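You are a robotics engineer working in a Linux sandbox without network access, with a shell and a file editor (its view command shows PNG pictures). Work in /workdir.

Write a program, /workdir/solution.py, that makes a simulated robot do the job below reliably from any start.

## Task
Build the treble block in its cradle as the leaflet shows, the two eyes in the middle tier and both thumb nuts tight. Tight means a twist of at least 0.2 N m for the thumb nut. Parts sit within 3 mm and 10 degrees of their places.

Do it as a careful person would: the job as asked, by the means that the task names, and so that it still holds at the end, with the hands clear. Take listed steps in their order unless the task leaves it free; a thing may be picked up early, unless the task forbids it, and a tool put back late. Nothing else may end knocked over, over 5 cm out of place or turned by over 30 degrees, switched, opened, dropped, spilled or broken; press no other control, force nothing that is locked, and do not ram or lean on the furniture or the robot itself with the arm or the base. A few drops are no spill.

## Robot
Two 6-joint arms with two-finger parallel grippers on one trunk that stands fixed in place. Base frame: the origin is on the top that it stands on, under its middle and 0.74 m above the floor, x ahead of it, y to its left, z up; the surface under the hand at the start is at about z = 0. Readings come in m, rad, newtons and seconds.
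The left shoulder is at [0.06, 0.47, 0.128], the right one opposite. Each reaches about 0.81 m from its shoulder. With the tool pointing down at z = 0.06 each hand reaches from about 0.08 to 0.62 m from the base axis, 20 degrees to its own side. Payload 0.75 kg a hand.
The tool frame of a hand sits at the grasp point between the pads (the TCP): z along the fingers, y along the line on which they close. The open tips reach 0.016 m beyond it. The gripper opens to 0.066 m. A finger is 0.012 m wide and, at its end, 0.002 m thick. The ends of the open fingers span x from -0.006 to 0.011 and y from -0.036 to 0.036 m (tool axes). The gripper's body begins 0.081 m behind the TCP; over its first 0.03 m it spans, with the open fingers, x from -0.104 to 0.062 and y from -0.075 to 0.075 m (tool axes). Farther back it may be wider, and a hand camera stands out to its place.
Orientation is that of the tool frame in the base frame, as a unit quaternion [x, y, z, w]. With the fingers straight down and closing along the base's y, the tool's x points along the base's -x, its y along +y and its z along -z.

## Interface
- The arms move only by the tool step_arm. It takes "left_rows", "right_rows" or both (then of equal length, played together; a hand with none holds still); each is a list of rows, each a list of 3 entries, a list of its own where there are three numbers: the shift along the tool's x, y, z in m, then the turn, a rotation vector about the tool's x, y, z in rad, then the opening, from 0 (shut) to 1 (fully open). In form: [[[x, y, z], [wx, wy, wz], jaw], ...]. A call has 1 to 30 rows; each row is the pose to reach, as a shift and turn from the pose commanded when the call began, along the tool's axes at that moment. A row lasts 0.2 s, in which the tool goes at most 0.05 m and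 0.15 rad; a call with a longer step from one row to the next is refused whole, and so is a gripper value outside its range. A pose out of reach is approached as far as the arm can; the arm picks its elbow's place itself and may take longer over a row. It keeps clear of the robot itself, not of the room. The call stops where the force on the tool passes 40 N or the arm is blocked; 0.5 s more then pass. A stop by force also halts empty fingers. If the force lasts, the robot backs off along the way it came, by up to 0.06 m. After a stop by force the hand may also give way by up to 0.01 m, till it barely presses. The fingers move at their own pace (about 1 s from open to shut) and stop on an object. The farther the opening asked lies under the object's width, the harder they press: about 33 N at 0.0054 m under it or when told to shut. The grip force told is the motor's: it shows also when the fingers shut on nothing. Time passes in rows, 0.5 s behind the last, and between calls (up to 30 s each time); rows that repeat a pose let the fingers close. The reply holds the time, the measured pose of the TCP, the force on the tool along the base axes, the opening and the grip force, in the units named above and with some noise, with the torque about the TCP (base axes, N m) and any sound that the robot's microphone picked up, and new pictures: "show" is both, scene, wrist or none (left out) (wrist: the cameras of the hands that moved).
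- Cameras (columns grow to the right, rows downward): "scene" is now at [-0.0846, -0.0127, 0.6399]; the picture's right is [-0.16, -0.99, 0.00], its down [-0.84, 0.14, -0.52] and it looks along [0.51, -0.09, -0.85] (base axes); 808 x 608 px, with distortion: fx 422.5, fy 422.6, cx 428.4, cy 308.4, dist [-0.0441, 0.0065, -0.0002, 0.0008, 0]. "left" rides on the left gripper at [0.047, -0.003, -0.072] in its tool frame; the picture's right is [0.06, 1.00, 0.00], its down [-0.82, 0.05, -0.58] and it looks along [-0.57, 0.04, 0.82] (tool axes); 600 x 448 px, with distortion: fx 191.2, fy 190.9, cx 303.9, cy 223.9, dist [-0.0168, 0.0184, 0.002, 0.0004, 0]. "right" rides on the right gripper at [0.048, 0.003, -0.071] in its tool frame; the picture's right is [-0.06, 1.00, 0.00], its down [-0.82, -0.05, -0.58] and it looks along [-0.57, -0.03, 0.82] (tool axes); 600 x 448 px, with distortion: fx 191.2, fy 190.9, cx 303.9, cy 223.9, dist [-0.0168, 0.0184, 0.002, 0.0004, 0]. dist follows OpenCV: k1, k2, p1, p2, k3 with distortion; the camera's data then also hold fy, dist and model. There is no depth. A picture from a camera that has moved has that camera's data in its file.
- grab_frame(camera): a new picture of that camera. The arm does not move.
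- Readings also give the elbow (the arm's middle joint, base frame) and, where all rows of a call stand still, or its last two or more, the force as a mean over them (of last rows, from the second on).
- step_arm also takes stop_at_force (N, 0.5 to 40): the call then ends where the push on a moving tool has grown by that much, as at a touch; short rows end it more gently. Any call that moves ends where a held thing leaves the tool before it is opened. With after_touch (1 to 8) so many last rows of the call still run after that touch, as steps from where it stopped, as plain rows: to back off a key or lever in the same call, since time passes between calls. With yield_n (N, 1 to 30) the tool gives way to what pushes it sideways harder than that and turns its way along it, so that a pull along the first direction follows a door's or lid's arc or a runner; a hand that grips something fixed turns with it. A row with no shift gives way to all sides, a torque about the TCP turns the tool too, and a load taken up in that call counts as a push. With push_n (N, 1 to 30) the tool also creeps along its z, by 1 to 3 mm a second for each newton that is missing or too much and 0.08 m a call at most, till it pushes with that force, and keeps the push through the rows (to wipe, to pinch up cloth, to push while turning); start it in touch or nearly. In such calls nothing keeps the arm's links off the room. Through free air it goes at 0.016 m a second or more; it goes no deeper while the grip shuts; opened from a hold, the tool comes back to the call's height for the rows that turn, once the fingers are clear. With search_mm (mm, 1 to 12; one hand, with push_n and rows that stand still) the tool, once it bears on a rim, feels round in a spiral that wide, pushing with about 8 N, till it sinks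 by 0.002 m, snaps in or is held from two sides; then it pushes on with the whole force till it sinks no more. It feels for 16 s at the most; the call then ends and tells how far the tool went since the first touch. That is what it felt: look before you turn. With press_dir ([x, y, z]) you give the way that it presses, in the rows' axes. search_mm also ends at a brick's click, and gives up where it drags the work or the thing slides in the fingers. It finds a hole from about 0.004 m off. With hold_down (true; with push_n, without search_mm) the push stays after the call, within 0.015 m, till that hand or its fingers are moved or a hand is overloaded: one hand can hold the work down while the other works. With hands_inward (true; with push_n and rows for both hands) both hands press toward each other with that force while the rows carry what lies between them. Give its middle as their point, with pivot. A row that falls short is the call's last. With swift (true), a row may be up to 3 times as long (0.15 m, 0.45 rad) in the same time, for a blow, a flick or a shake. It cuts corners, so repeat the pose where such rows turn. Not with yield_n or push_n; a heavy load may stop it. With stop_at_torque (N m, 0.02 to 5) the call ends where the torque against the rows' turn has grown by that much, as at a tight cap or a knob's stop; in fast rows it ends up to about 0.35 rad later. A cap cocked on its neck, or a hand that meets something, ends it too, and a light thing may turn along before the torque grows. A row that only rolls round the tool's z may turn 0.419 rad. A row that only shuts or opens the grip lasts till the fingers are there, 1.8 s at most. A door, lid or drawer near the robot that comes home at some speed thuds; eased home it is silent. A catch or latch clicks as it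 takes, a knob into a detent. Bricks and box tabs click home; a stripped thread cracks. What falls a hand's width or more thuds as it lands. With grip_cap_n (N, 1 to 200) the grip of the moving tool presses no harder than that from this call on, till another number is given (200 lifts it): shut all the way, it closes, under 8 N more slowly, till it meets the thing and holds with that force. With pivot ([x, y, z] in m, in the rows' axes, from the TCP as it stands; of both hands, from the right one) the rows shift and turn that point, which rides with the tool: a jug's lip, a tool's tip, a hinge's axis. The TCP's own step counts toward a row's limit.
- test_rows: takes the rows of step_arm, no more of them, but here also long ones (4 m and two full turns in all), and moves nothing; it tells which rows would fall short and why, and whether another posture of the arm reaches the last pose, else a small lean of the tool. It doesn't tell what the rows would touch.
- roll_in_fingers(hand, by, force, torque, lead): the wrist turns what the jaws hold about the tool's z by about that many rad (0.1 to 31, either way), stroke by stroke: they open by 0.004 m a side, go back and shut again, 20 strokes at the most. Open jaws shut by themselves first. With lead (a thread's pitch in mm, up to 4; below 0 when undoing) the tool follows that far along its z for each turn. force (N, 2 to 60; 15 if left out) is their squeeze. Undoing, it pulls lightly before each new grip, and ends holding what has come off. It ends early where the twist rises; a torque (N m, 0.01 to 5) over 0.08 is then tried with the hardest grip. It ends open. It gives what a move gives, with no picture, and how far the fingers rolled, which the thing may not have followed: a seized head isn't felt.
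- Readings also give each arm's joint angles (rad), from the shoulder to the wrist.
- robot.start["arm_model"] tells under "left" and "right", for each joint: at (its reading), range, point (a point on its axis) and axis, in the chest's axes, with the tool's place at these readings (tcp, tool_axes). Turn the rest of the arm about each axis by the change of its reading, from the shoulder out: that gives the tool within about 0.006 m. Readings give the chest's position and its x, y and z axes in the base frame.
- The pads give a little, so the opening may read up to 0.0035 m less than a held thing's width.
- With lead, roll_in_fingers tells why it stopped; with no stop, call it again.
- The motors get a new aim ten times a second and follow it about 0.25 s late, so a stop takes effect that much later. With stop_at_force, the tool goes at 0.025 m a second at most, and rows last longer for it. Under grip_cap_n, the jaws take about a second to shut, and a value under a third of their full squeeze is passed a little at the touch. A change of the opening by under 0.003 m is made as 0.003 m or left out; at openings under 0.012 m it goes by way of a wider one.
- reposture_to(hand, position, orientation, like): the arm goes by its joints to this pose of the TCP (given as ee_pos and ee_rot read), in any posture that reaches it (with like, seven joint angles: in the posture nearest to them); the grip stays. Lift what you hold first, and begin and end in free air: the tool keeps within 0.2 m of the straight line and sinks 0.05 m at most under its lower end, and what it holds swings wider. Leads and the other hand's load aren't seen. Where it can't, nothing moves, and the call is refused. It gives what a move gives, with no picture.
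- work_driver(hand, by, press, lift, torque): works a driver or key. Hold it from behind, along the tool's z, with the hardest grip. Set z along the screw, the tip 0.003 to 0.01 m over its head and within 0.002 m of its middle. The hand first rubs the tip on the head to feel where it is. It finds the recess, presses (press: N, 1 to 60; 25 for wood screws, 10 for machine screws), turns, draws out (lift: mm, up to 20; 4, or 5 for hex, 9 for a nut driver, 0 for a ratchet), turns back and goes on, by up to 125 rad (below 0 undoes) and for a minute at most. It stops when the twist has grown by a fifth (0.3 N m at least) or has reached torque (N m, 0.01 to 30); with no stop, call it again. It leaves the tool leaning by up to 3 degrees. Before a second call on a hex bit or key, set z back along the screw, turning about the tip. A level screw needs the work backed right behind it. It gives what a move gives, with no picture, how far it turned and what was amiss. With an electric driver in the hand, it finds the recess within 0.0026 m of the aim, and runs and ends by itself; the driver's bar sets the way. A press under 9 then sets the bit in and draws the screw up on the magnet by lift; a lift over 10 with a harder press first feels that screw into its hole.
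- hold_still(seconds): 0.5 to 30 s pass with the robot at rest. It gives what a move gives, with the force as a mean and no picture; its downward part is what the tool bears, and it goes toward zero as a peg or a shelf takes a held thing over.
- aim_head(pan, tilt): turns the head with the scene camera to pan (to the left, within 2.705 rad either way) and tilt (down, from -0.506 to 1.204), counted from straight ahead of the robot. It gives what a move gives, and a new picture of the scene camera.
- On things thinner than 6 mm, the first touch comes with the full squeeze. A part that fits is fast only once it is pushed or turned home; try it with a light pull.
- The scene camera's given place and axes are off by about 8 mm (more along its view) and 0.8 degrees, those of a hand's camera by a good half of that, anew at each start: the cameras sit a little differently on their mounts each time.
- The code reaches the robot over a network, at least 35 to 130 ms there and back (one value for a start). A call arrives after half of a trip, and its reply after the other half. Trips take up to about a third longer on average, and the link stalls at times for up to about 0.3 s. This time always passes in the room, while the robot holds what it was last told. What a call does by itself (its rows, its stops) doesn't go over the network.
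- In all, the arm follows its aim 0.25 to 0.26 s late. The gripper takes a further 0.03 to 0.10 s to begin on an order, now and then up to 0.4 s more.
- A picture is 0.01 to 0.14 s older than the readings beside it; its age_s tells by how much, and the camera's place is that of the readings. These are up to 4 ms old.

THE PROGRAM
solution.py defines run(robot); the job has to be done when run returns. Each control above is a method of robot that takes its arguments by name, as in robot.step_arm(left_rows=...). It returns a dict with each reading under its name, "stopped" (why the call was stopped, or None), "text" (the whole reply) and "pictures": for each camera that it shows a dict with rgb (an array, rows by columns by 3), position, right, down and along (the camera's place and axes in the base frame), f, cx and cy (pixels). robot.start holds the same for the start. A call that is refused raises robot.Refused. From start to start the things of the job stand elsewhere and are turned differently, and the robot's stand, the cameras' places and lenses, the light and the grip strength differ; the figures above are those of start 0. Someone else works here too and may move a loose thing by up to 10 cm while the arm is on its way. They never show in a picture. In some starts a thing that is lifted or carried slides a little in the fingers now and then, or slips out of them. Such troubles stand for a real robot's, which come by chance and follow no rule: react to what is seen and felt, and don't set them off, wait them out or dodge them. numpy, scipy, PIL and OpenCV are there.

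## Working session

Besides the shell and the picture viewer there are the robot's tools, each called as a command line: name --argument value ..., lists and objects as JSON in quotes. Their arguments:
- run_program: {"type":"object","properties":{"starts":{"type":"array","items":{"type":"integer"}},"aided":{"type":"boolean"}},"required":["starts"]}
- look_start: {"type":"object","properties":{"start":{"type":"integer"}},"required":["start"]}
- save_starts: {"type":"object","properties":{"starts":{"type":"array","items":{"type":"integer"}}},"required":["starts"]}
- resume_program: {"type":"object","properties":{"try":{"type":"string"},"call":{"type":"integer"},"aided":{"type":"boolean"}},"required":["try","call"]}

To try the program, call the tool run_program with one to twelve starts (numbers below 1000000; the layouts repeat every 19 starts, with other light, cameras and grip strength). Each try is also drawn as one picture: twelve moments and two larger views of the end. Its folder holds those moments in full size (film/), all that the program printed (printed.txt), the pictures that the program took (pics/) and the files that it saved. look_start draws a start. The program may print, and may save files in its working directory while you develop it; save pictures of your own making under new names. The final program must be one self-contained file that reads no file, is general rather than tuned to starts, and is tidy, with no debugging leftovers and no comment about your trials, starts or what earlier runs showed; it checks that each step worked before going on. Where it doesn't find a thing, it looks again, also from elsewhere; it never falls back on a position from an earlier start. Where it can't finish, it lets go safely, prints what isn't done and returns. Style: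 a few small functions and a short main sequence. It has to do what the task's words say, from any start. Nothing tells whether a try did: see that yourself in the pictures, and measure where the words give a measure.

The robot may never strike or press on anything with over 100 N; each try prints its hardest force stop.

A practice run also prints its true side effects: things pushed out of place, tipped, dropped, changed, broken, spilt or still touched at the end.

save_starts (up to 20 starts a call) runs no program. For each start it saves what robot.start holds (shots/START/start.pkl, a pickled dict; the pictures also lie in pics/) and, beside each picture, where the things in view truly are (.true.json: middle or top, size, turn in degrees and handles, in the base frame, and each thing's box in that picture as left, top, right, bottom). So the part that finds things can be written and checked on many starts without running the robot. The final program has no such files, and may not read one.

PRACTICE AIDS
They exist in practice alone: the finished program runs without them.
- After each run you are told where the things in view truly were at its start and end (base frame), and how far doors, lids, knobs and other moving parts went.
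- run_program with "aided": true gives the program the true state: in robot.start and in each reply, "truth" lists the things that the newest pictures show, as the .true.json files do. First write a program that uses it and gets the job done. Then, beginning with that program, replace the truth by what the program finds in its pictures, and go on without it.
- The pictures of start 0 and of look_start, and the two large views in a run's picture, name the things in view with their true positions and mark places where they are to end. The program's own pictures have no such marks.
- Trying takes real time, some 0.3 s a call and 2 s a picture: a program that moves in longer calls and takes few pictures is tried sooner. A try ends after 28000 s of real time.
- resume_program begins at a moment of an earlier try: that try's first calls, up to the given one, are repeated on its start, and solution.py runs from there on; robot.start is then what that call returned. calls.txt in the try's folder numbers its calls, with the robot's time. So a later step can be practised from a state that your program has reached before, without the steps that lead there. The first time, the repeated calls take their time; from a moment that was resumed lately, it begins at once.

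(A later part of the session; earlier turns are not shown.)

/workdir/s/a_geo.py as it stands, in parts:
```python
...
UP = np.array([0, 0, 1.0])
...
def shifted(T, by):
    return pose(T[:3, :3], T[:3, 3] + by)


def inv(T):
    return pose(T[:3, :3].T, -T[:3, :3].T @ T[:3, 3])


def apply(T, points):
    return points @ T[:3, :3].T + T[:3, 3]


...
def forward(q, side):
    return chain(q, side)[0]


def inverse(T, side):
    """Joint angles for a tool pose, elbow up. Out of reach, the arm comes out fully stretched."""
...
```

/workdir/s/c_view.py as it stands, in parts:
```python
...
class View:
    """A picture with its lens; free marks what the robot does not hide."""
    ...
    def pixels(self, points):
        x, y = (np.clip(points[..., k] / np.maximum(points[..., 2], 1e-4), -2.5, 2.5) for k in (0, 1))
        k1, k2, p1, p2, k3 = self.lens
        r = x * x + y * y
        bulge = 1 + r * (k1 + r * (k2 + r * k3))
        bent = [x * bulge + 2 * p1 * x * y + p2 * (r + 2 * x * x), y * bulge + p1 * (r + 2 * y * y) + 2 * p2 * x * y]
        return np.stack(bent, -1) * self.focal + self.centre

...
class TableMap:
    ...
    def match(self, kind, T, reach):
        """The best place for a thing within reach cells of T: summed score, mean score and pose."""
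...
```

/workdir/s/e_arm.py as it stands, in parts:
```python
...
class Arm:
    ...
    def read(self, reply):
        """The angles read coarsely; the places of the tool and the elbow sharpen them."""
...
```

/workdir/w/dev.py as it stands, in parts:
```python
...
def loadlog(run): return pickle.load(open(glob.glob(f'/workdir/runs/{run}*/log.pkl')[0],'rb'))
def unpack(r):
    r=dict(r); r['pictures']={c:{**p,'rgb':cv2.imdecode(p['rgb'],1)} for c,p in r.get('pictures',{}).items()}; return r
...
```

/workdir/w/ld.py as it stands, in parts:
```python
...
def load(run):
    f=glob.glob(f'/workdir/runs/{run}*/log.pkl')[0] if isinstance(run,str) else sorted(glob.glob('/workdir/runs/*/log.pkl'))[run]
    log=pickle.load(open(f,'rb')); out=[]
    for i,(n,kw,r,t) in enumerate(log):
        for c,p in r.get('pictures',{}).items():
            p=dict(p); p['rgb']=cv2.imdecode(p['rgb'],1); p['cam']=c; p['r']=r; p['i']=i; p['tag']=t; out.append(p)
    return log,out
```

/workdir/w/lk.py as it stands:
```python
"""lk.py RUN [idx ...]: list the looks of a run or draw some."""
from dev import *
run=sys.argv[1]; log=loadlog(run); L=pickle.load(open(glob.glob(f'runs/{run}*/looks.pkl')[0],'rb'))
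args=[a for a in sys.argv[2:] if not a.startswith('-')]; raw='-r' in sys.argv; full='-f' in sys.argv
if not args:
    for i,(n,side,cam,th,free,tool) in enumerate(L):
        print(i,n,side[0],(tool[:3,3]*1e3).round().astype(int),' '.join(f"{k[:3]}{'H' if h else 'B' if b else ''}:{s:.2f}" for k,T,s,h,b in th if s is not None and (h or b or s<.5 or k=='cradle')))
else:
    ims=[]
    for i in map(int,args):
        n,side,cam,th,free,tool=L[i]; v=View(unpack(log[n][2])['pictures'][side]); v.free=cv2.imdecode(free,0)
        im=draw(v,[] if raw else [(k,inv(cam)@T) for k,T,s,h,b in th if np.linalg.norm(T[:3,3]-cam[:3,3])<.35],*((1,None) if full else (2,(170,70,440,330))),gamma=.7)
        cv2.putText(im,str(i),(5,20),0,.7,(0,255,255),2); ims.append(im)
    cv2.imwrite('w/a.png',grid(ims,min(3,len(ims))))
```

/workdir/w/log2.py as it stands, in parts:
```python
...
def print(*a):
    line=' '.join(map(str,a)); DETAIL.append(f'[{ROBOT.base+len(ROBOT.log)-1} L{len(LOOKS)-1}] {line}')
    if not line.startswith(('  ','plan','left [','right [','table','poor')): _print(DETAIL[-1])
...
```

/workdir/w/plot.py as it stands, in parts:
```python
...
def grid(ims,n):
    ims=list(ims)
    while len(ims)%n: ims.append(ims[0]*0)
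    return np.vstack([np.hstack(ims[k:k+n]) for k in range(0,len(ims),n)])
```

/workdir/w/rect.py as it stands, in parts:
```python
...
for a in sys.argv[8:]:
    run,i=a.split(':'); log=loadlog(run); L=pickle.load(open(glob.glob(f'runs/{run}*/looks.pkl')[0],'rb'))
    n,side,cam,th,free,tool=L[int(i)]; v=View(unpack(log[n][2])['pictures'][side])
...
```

View /workdir/w/a.png

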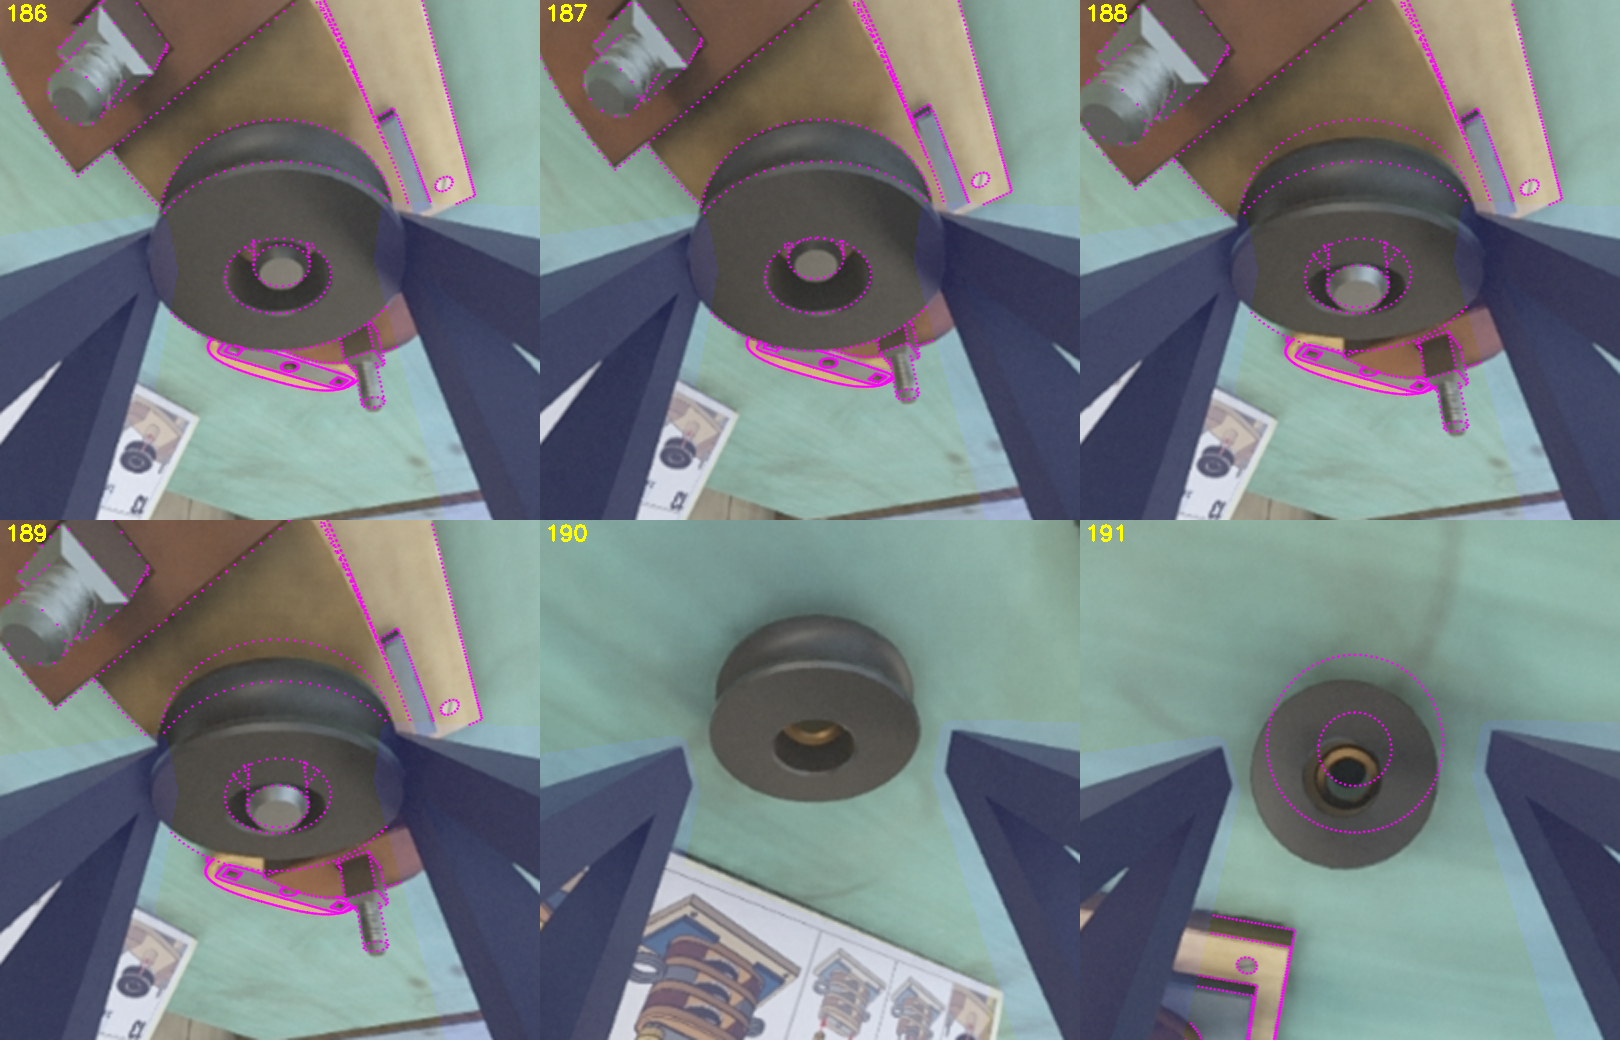

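```bash
cd /workdir && python3 w/lk.py 028_start35 72 73 74 77 84 99 -r; python3 - <<'E'
import sys; sys.path.insert(0,'w')
from dev import *
log=loadlog('028_start35')
for n in (155,156,157,206,207,208):
    name,kw,r,_=log[n]; s='left' if n<200 else 'right'
    print(n,name,len(kw.get(s+'_rows',[])),r['t'],r[s+'_ee_pos'],r[s+'_gripper_width']); 
    if r['stopped']: print(r['text'][:900])
E
```

```text
155 step_arm 3 573.4 [0.11, 0.234, 0.0158] 0.0524
156 step_arm 8 575.6 [0.1092, 0.2342, 0.0452] 0.0524
157 step_arm 30 578.4 [0.1247, 0.1958, 0.0623] 0.0
t: 578.4
left_ee_pos: [0.1247, 0.1958, 0.0623]
left_ee_rot: [0.987, 0.104, 0.12, -0.017]
left_contact_force: [-0.7, -6.4, 1.0]
left_wrist_torque: [0.39, -0.06, 0.06]
left_gripper_width: 0.0
left_grasp_force: 13.5
left_joint angles: [1.51, -0.058, 0.0, 2.25, -0.284, 1.012, -1.264]
left_elbow: [0.0631, 0.4279, 0.431]
right_ee_pos: [0.3431, -0.4989, 0.3155]
right_ee_rot: [0.051, 0.996, -0.005, 0.073]
right_contact_force: [4.7, 0.7, 5.5]
right_wrist_torque: [-0.02, 0.29, -0.04]
right_gripper_width: 0.066
right_grasp_force: 0.0
right_joint angles: [-0.098, -0.305, 0.0, 1.602, -0.003, 1.698, 0.002]
right_elbow: [0.0271, -0.4669, 0.4318]
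left joints allow a turn about the tool's z of: [1.745, -4.189]
chest position: [0.0, 0.0001, 0.128]
chest axes: [[1.0, 0.0, 0.0], [0.0, 1.0, 0.0], [0.0, 0.0, 1.0]]
head pan, tilt: [0.002, 0.998]
stopped in row 8 (left hand): the held thing left the tool; the c
206 step_arm 3 731.3 [0.1724, -0.3457, 0.0165] 0.0186
207 step_arm 8 733.5 [0.1708, -0.346, 0.0463] 0.0186
208 step_arm 30 735.5 [0.1709, -0.3463, 0.1247] 0.0
t: 735.5
left_ee_pos: [0.3429, 0.4987, 0.3182]
left_ee_rot: [-0.052, 0.995, 0.002, 0.079]
left_contact_force: [1.4, 0.0, 2.1]
left_wrist_torque: [0.05, 0.33, 0.07]
left_gripper_width: 0.0614
left_grasp_force: 0.0
left_joint angles: [-0.103, -0.311, 0.0, 1.599, 0.003, 1.696, 0.002]
left_elbow: [0.0251, 0.466, 0.4319]
right_ee_pos: [0.1709, -0.3463, 0.1247]
right_ee_rot: [-0.601, 0.799, -0.023, -0.029]
right_contact_force: [1.9, 2.4, 1.8]
right_wrist_torque: [-0.11, 0.21, -0.01]
right_gripper_width: 0.0
right_grasp_force: 18.7
right_joint angles: [0.876, -0.552, 0.0, 2.429, -0.031, 1.332, -0.407]
right_elbow: [-0.0081, -0.5522, 0.415]
right joints allow a turn about the tool's z of: [3.316, -2.618]
chest position: [0.0, 0.0001, 0.128]
chest axes: [[1.0, 0.0, 0.0], [0.0, 1.0, 0.0], [0.0, 0.0, 1.0]]
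head pan, tilt: [0.002, 0.998]
stopped in row 5 (right hand): the held thing left the tool; t
```

View /workdir/w/a.png

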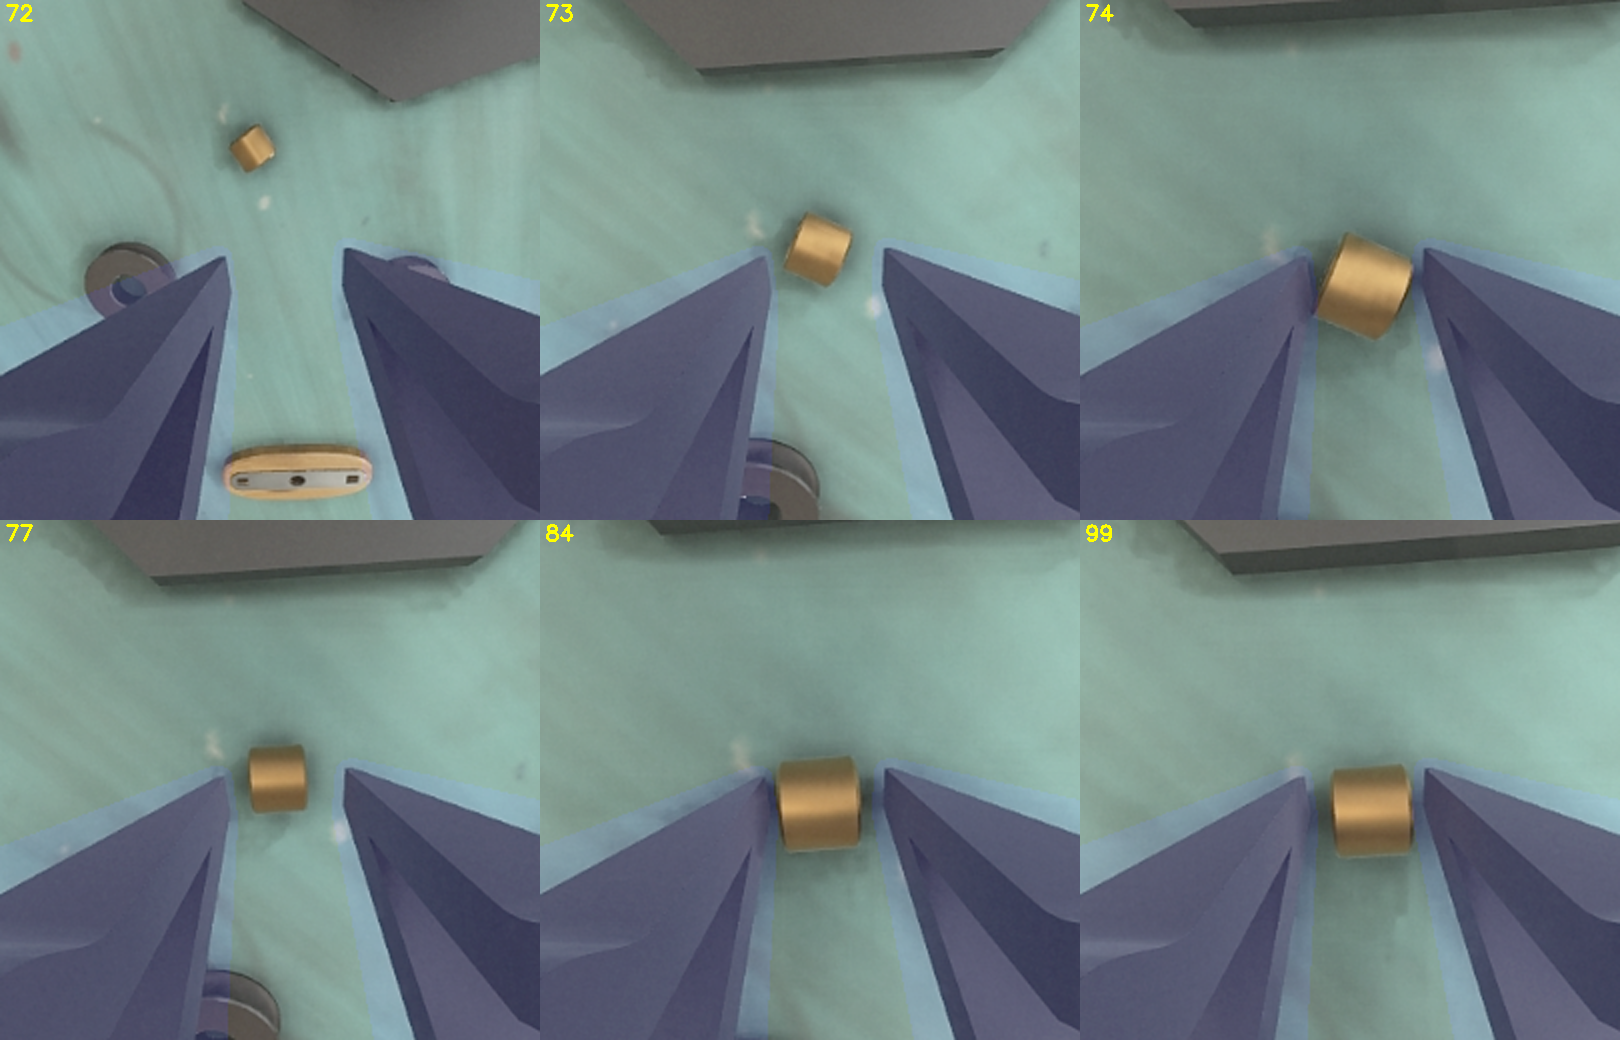

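```bash
cd /workdir && cat w/dev.py && cat > w/t30.py <<'E'
from dev import *
import re
rows=[]
for run in ['020','021','022','023','028_start35','028_start40']:
    try: log=loadlog(run); txt=open(glob.glob(f'runs/{run}*/detail.txt')[0]).read()
    except Exception as e: print(run,e); continue
    st=pickle.load(open(glob.glob(f'runs/{run}*/states.pkl')[0],'rb')); base=min(n for n,_ in st.values()) if log[0][2]['t']>0 else 0
    side=None
    for l in txt.split('\n'):
        m=re.match(r'\[(\d+) L-?\d+\] +(\w+) (.*)',l)
        if not m: continue
        n,what,rest=int(m[1])-base,m[2],m[3]
        if what=='plan': side='left' if ' left ' in rest else 'right'
        if what in('lower','line') and side:
            v=[np.array(list(map(float,b.split()))) for b in re.findall(r'\[([^\]]*)\]',rest)]
            q=np.delete(log[n][2][side+'_joint angles'],2)*(np.array([-1,1,1,-1,1,-1]) if side=='left' else 1)
            T=forward(q,side); slope=(inverse(shifted(T,-UP*.001),side)-q)[1]/.001
            F=log[n][2][side+'_contact_force']
            rows.append((what=='lower',q[2],slope,np.hypot(*v[0][:2]),v[0][2],F[2],np.hypot(*F[:2])))
R=np.array(rows)
for w in (1,0):
    print('lower' if w else 'line')
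    for a,b in zip([-9,-1,-.3,0,.2,.4,.6,.9,1.2],[-1,-.3,0,.2,.4,.6,.9,1.2,9]):
        s=R[(R[:,0]==w)&(R[:,2]>=a)&(R[:,2]<b)]
        if len(s): print('slope %.1f..%.1f n %d q2 %.2f side med %.2f p90 %.2f | z mean %.1f sd %.1f | Fz %.1f sd %.1f'%(a,b,len(s),s[:,1].mean(),np.median(s[:,3]),np.percentile(s[:,3],90),s[:,4].mean(),s[:,4].std(),s[:,5].mean(),s[:,5].std()))
s=R[(R[:,0]==1)&(R[:,4]>2.8)]
print(s[np.argsort(s[:,5])][:,1:].round(1))
E
python3 w/t30.py
```

```text
import sys,glob,pickle,json,time; sys.path.insert(0,'/workdir/w')
from plot import *
def _src(upto='z'): return ''.join(open(f).read() for f in sorted(glob.glob('/workdir/s/[a-z]_*.py')) if f.split('/')[-1][0]<=upto)
exec(compile(_src(),'src','exec')); open('/workdir/w/src','w').write(_src())
np.set_printoptions(precision=3, suppress=True, linewidth=170)
NAME={'block partition':'partition','block sheave':'sheave','sheave bush':'bush','large eye spacer':'large eye','small eye spacer':'small eye','thumb nut':'nut'}
OFF={'wooden spacer':3,'large eye':22.7,'small eye':15.7}
def truth(tr): return [(NAME.get(t['name'],t['name']),flat(*t['centre'][:2],np.radians(t['yaw']),t['foot_top_z'][0])@flat(-OFF.get(NAME.get(t['name'],t['name']),0)*MM)) for t in tr]
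def draw(v,bodies,scale=2,box=None,col=(255,0,255),gamma=1):
    x0,y0,x1,y1=box or (0,0,v.rgb.shape[1],v.rgb.shape[0])
    im=v.rgb[y0:y1,x0:x1,::-1].copy(); im[v.free[y0:y1,x0:x1]==0,0]+=25
    im=cv2.resize((np.clip(im/255,0,1)**gamma*255).astype(np.uint8),None,fx=scale,fy=scale,interpolation=cv2.INTER_CUBIC)
    for i,(k,T) in enumerate(bodies):
        e=visible_edges(v,k,T,bodies[:i]+bodies[i+1:])
        for u in (v.pixels(apply(T,e[:,:3]))-[x0,y0]+.5)*scale-.5: cv2.circle(im,tuple(np.round(u*8).astype(int)),5,col,-1,cv2.LINE_AA,3)
    return im
def loadlog(run): return pickle.load(open(glob.glob(f'/workdir/runs/{run}*/log.pkl')[0],'rb'))
def unpack(r):
    r=dict(r); r['pictures']={c:{**p,'rgb':cv2.imdecode(p['rgb'],1)} for c,p in r.get('pictures',{}).items()}; return r
class Replay:
    class Refused(Exception): pass
    def __init__(s,run): s.log=loadlog(run); s.start=unpack(s.log[0][2]); s.i=0
    def __getattr__(s,name):
        def call(**kw):
            want=kw.get('show','none')!='none'
            s.i+=1
            if s.i>=len(s.log): raise StopIteration
            while name=='step_arm' and want and not s.log[s.i][2]['pictures'] and len(s.log[s.i][1].get('left_rows',s.log[s.i][1].get('right_rows',[])))==30: s.i+=1
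            assert s.log[s.i][0]==name,(s.i,name,s.log[s.i][0])
            return unpack(s.log[s.i][2])
        return call
021 list index out of rangeTraceback (most recent call last):
  File "/workdir/w/t30.py", line 7, in <module>
    st=pickle.load(open(glob.glob(f'runs/{run}*/states.pkl')[0],'rb')); base=min(n for n,_ in st.values()) if log[0][2]['t']>0 else 0
                                                                             ~~~^^^^^^^^^^^^^^^^^^^^^^^^^^
ValueError: min() iterable argument is empty
```

```bash
cd /workdir && sed -i "s/\['020','021','022'/['022'/" w/t30.py && python3 w/t30.py; python3 - <<'E'
import pickle,numpy as np
L=pickle.load(open('/workdir/w/layouts.pkl','rb'))
print(type(L),len(L))
E
cat w/t20.py
```

```text
<class 'dict'> 19
from dev import *
import io,contextlib
SC=pickle.load(open('w/scenecams.pkl','rb'))
class A:
    def __init__(s,side): s.side=side; s.offsets=Error(np.ones(6))
def layout(k):
    s=pickle.load(open(f'shots/{k}/start.pkl','rb')); v=View(s['pictures']['scene']); cam=SC[k][0]
    tr=json.load(open(f'shots/{k}/pics/000_scene.true.json')); tr=truth(tr if isinstance(tr,list) else tr['things'])
    F=TableMap(v,cam).things(STOCK)
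    tr+=[f[:2] for f in F if f[0]=='cradle'][:1]
    tr+=[f[:2] for f in F if f[0]=='nut' and min(gap(f[1],t[1]) for t in tr)>.02 and f[1][0,3]<.6 and abs(f[1][1,3])<.55][:2]
    return tr
import os
if not os.path.exists('w/layouts.pkl'):
    L={k:layout(k) for k in range(19)}
    for run,d,cam in pickle.load(open('w/over.pkl','rb'))[:12]:
        k=int(run[-2:])-19; view=View.__new__(View); view.__dict__=d
        B,l=TableMap(view,cam).furniture(); view.cover(apply(inv(cam),l),3)
        S=[(kk,*fit_on_table(view,cam,kk,T)) for kk,T,sc in TableMap(view,cam,B).things(STOCK)]
        S=[s for s in S if s[2]>.37]
        lg=loadlog(run); T={}
        for n,kw,rep,_ in lg:
            for t in rep.get('truth',[]) or []: T[(t['name'],round(t['centre'][0],2),round(t['centre'][1],2))]=t
        tr=[t for t in truth(list(T.values())) if t[0]!='nut']
        sh=np.median([min((P[:3,3]-s[1][:3,3] for kk,P in tr),key=np.linalg.norm) for s in S],0)
        ex=[(s[0],shifted(s[1],sh)) for s in S if s[0] in('cradle','nut')]
        L[k]=tr+[e for e in ex if e[0]=='cradle' or min(gap(e[1],t[1]) for t in tr)>.02]
    pickle.dump(L,open('w/layouts.pkl','wb'))
L=pickle.load(open('w/layouts.pkl','rb'))
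for k in map(int,sys.argv[1:]):
    w=World.__new__(World); w.arms=[A(s) for s in SIDES]; w.things=[Thing(*t) for t in L[k]]
    if not w.loose('cradle'): print(k,'no cradle'); continue
    c=w.one('cradle'); c.built=True; x,y=c.T[:2,3]; w.table=np.array([[0,y-.62],[x+.38,y+.62]]); w.leaflet=np.array([[x+.2+b,y+s,z] for b,z in((0,0),(.155,.26)) for s in(-.21,.21)])
    out=[]; t0=time.time()
    for kind,side,z in steps():
        if not w.loose(kind): out.append(kind[:5]+':none'); continue
        seat=seat_for(w,kind,side,z)
        for n in range(4):
            try:
                with contextlib.redirect_stdout(io.StringIO()) as f: take,put,to=plan_move(w,[take.thing] if n else w.loose(kind),seat,[])
            except Trouble as e:
                out.append(kind[:5]+':FAIL'); t=w.loose(kind)[0]; t.T=seat.place(); t.built=True; break
            p=f.getvalue().split(); i=p.index('w')
            out.append(f"{kind[:5]}{'' if to is seat else '*'}:{take.arm.side[0]}{p[i-3]}/w{p[i+1]}/{p[i+3]}"+(f'/d{p[i+5]}' if p[i+5]!='0' else ''))
            take.thing.T=to.place()
            if to is seat: take.thing.built=True; break
    print(k,c.T[:2,3],'%.0fs'%(time.time()-t0),' '.join(out),flush=True)Traceback (most recent call last):
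  File "/workdir/w/t30.py", line 7, in <module>
    st=pickle.load(open(glob.glob(f'runs/{run}*/states.pkl')[0],'rb')); base=min(n for n,_ in st.values()) if log[0][2]['t']>0 else 0
                                                                             ~~~^^^^^^^^^^^^^^^^^^^^^^^^^^
ValueError: min() iterable argument is empty
```

```bash
cd /workdir && sed -i "s/\['022','023'/['023'/" w/t30.py && python3 w/t30.py; nproc; free -g | head -2; python3 - <<'E'
import pickle,numpy as np
L=pickle.load(open('/workdir/w/layouts.pkl','rb'))
for k,v in L.items(): print(k,[T[:2,3].round(3) for n,T in v if n=='cradle'],len(v))
E
```

```text
lower
slope -9.0..-1.0 n 1 q2 0.59 side med 0.50 p90 0.50 | z mean 6.8 sd 0.0 | Fz 6.5 sd 0.0
slope -1.0..-0.3 n 11 q2 0.71 side med 0.98 p90 1.49 | z mean 4.8 sd 3.0 | Fz 3.9 sd 2.8
slope -0.3..0.0 n 12 q2 0.81 side med 0.54 p90 1.11 | z mean 2.5 sd 2.8 | Fz 3.7 sd 1.3
slope 0.0..0.2 n 24 q2 0.89 side med 0.58 p90 1.32 | z mean 2.9 sd 4.1 | Fz 6.7 sd 5.2
slope 0.2..0.4 n 25 q2 0.95 side med 0.45 p90 0.88 | z mean 0.7 sd 1.2 | Fz 5.6 sd 1.8
slope 0.4..0.6 n 27 q2 1.00 side med 0.61 p90 0.88 | z mean 1.1 sd 1.5 | Fz 5.4 sd 1.5
slope 0.6..0.9 n 38 q2 1.12 side med 0.59 p90 1.01 | z mean 1.3 sd 1.9 | Fz 6.0 sd 2.1
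slope 0.9..1.2 n 21 q2 1.25 side med 0.76 p90 1.08 | z mean 1.1 sd 1.8 | Fz 6.5 sd 2.5
slope 1.2..9.0 n 12 q2 1.44 side med 0.55 p90 0.90 | z mean 1.2 sd 1.4 | Fz 6.6 sd 3.6
line
slope -9.0..-1.0 n 12 q2 0.56 side med 0.95 p90 1.54 | z mean -0.5 sd 2.7 | Fz 0.4 sd 5.8
slope -1.0..-0.3 n 33 q2 0.70 side med 0.86 p90 1.51 | z mean -0.9 sd 2.5 | Fz 2.2 sd 4.1
slope -0.3..0.0 n 30 q2 0.85 side med 0.58 p90 1.32 | z mean -0.2 sd 3.2 | Fz 3.8 sd 2.5
slope 0.0..0.2 n 27 q2 0.94 side med 0.82 p90 1.52 | z mean -0.7 sd 1.8 | Fz 3.9 sd 3.0
slope 0.2..0.4 n 21 q2 0.98 side med 0.71 p90 1.58 | z mean -0.9 sd 2.1 | Fz 3.7 sd 2.9
slope 0.4..0.6 n 10 q2 1.15 side med 0.40 p90 1.05 | z mean -0.8 sd 1.2 | Fz 5.1 sd 1.9
slope 0.6..0.9 n 9 q2 1.28 side med 0.63 p90 1.35 | z mean -0.8 sd 1.2 | Fz 3.8 sd 3.2
slope 0.9..1.2 n 5 q2 1.55 side med 0.81 p90 1.10 | z mean -0.6 sd 0.8 | Fz 4.6 sd 0.4
slope 1.2..9.0 n 2 q2 1.34 side med 0.63 p90 0.77 | z mean 0.1 sd 0.9 | Fz 5.1 sd 0.4
[[ 0.7 -0.6  1.2  3.6 -4.4  2.9]
 [ 0.7  0.1  0.6  8.   1.9 31.2]
 [ 0.7 -0.4  1.   3.9  2.6 28.1]
 [ 0.8 -0.   0.5  5.7  2.8 34.4]
 [ 0.8 -0.1  0.5  5.2  3.7 32.4]
 [ 0.7 -0.3  0.5  6.1  4.  33.9]
 [ 0.7 -0.4  0.9  3.5  4.4 35.8]
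 [ 0.8 -0.1  0.3  3.5  4.4 35.1]
 [ 1.   0.1  0.6  3.4  4.4 27.9]
 [ 0.7 -0.7  1.5  6.7  4.5 33. ]
 [ 0.9 -0.1  1.4  6.8  4.6 19.1]
 [ 0.8 -0.4  1.1  5.   4.9 33.9]
 [ 0.8  0.4  0.9  3.2  5.   9.7]
 [ 0.6 -0.8  0.1  3.   5.  38.3]
 [ 0.7 -0.3  1.6  8.6  5.  34. ]
 [ 0.7 -0.3  0.5  6.9  5.1 32.4]
 [ 1.   0.5  0.6  4.3  5.2  5.3]
 [ 0.8  0.   0.4  4.9  5.2 30.3]
 [ 0.9  0.1  1.3 10.7  5.3 13.6]
 [ 0.7 -0.3  0.4  7.6  5.5 33. ]
 [ 1.1  0.8  0.7  3.9  6.   2.8]
 [ 0.8  0.7  0.9  3.7  6.1  8.4]
 [ 0.9  0.5  0.7  4.   6.3  2.2]
 [ 0.6 -1.   0.5  6.8  6.5 36.2]
 [ 1.2  0.9  0.9  4.5  6.7  3.7]
 [ 0.7 -0.6  1.   6.9  7.  36.7]
 [ 0.9  0.1  0.4  7.   8.2 21.3]
 [ 0.9  0.1  0.6  7.4  8.3 26. ]
 [ 1.   0.2  0.7  3.1  8.4  4.4]
 [ 0.9  0.1  1.3  8.4  9.  22.8]
 [ 1.   0.8  0.7  4.6 10.1  1.6]
 [ 1.3  1.1  0.7  4.9 10.4  7.4]
 [ 0.9  0.1  0.2  7.  11.  19.8]
 [ 1.4  0.9  3.   9.6 14.6  7.2]
 [ 0.8  0.1  1.7  5.5 15.2 15.3]
 [ 1.6  1.   1.2  5.4 15.8  5.6]
 [ 0.9  0.2  1.6  7.4 15.8 12. ]
 [ 1.5  1.3  0.7  5.3 17.6  7. ]
 [ 1.   0.2  0.9  6.8 19.  17.5]]
2
               total        used        free      shared  buff/cache   available
Mem:               3           0           3           0           0           3
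0 [array([ 0.39 , -0.069])] 19
1 [array([0.391, 0.13 ])] 19
2 [array([0.39, 0.03])] 19
3 [array([ 0.39 , -0.021])] 19
4 [array([0.34 , 0.079])] 19
5 [array([ 0.389, -0.021])] 19
6 [array([ 0.388, -0.069])] 19
7 [array([ 0.391, -0.022])] 19
8 [array([0.392, 0.031])] 19
9 [array([ 0.341, -0.019])] 19
10 [array([0.337, 0.079])] 19
11 [array([ 0.338, -0.017])] 19
12 [array([0.289, 0.03 ])] 19
13 [array([ 0.389, -0.07 ])] 19
14 [array([ 0.388, -0.12 ])] 19
15 [array([0.389, 0.03 ])] 19
16 [array([ 0.389, -0.07 ])] 19
17 [array([ 0.34 , -0.069])] 19
18 [array([ 0.389, -0.07 ])] 18
```

```bash
cd /workdir && cat > w/t31.py <<'E'
from dev import *
import itertools
found=[]
for run in ['028_start35','028_start40','023','024']:
    log=loadlog(run); L=pickle.load(open(glob.glob(f'runs/{run}*/looks.pkl')[0],'rb'))
    for i,(n,side,cam,th,free,tool) in enumerate(L):
        for k,T,s,h,b in th:
            if k=='nut' and s and s>.3:
                d=cam[:3,3]-T[:3,3]; el=np.degrees(np.arcsin(d[2]/np.linalg.norm(d)))
                found.append((np.linalg.norm(d),el,run,i,n,side,cam,T))
found=[f for f in found if f[1]<50]; found.sort(key=lambda f:f[0]*(1+f[1]/40))
ims=[]
for d,el,run,i,n,side,cam,T in found[:12]:
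    v=View(unpack(loadlog(run)[n][2])['pictures'][side]); u=v.pixels(apply(inv(cam),T[:3,3]+UP*.007)).astype(int)
    im=np.pad(v.rgb,((40,40),(40,40),(0,0)))[u[1]:u[1]+80,u[0]:u[0]+80,::-1]
    im=cv2.resize((np.clip(im/255,0,1)**.6*255).astype(np.uint8),None,fx=4.5,fy=4.5,interpolation=cv2.INTER_CUBIC); cv2.putText(im,'%.0f %.0f'%(d*1e3,el),(5,20),0,.7,(0,255,255),2); ims.append(im)
cv2.imwrite('w/a.png',grid(ims,4))
E
python3 w/t31.py; grep -h -A14 -m1 'thumb nut' shots/*/pics/*.true.json | head -40
```

```text
Traceback (most recent call last):
  File "/workdir/w/t31.py", line 16, in <module>
    im=cv2.resize((np.clip(im/255,0,1)**.6*255).astype(np.uint8),None,fx=4.5,fy=4.5,interpolation=cv2.INTER_CUBIC); cv2.putText(im,'%.0f %.0f'%(d*1e3,el),(5,20),0,.7,(0,255,255),2); ims.append(im)
cv2.error: OpenCV(4.12.0) /io/opencv/modules/imgproc/src/resize.cpp:4208: error: (-215:Assertion failed) !ssize.empty() in function 'resize'
```

View /workdir/w/a.png

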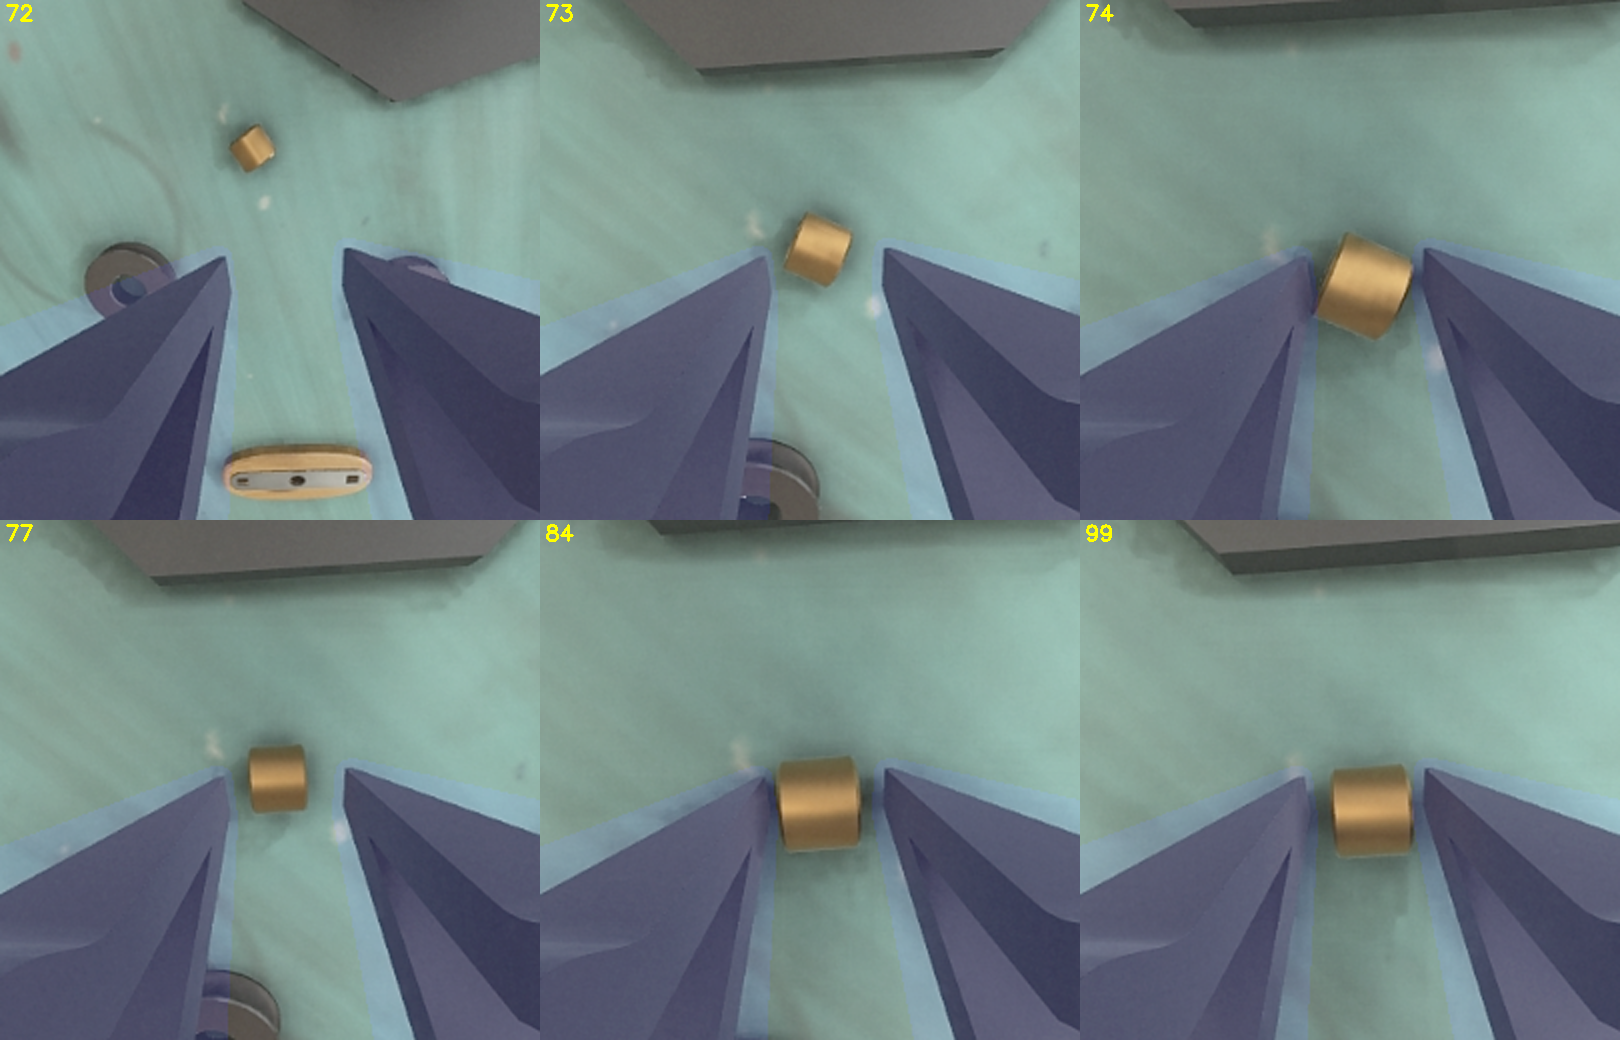

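```bash
cd /workdir && sed -i 's/im=np.pad(v.rgb,((40,40),(40,40),(0,0)))\[u\[1\]:u\[1\]+80,u\[0\]:u\[0\]+80,::-1\]/im=cv2.getRectSubPix(v.rgb,(80,80),(float(u[0]),float(u[1])))[...,::-1]/' w/t31.py && python3 w/t31.py; python3 - <<'E'
import glob,json
for f in glob.glob('/workdir/shots/*/pics/*.true.json'):
    t=json.load(open(f)); t=t if isinstance(t,list) else t['things']
    n=[x for x in t if 'nut' in x['name']]
    if n: print(n[0]); break
E
```

```text
(no output)
```

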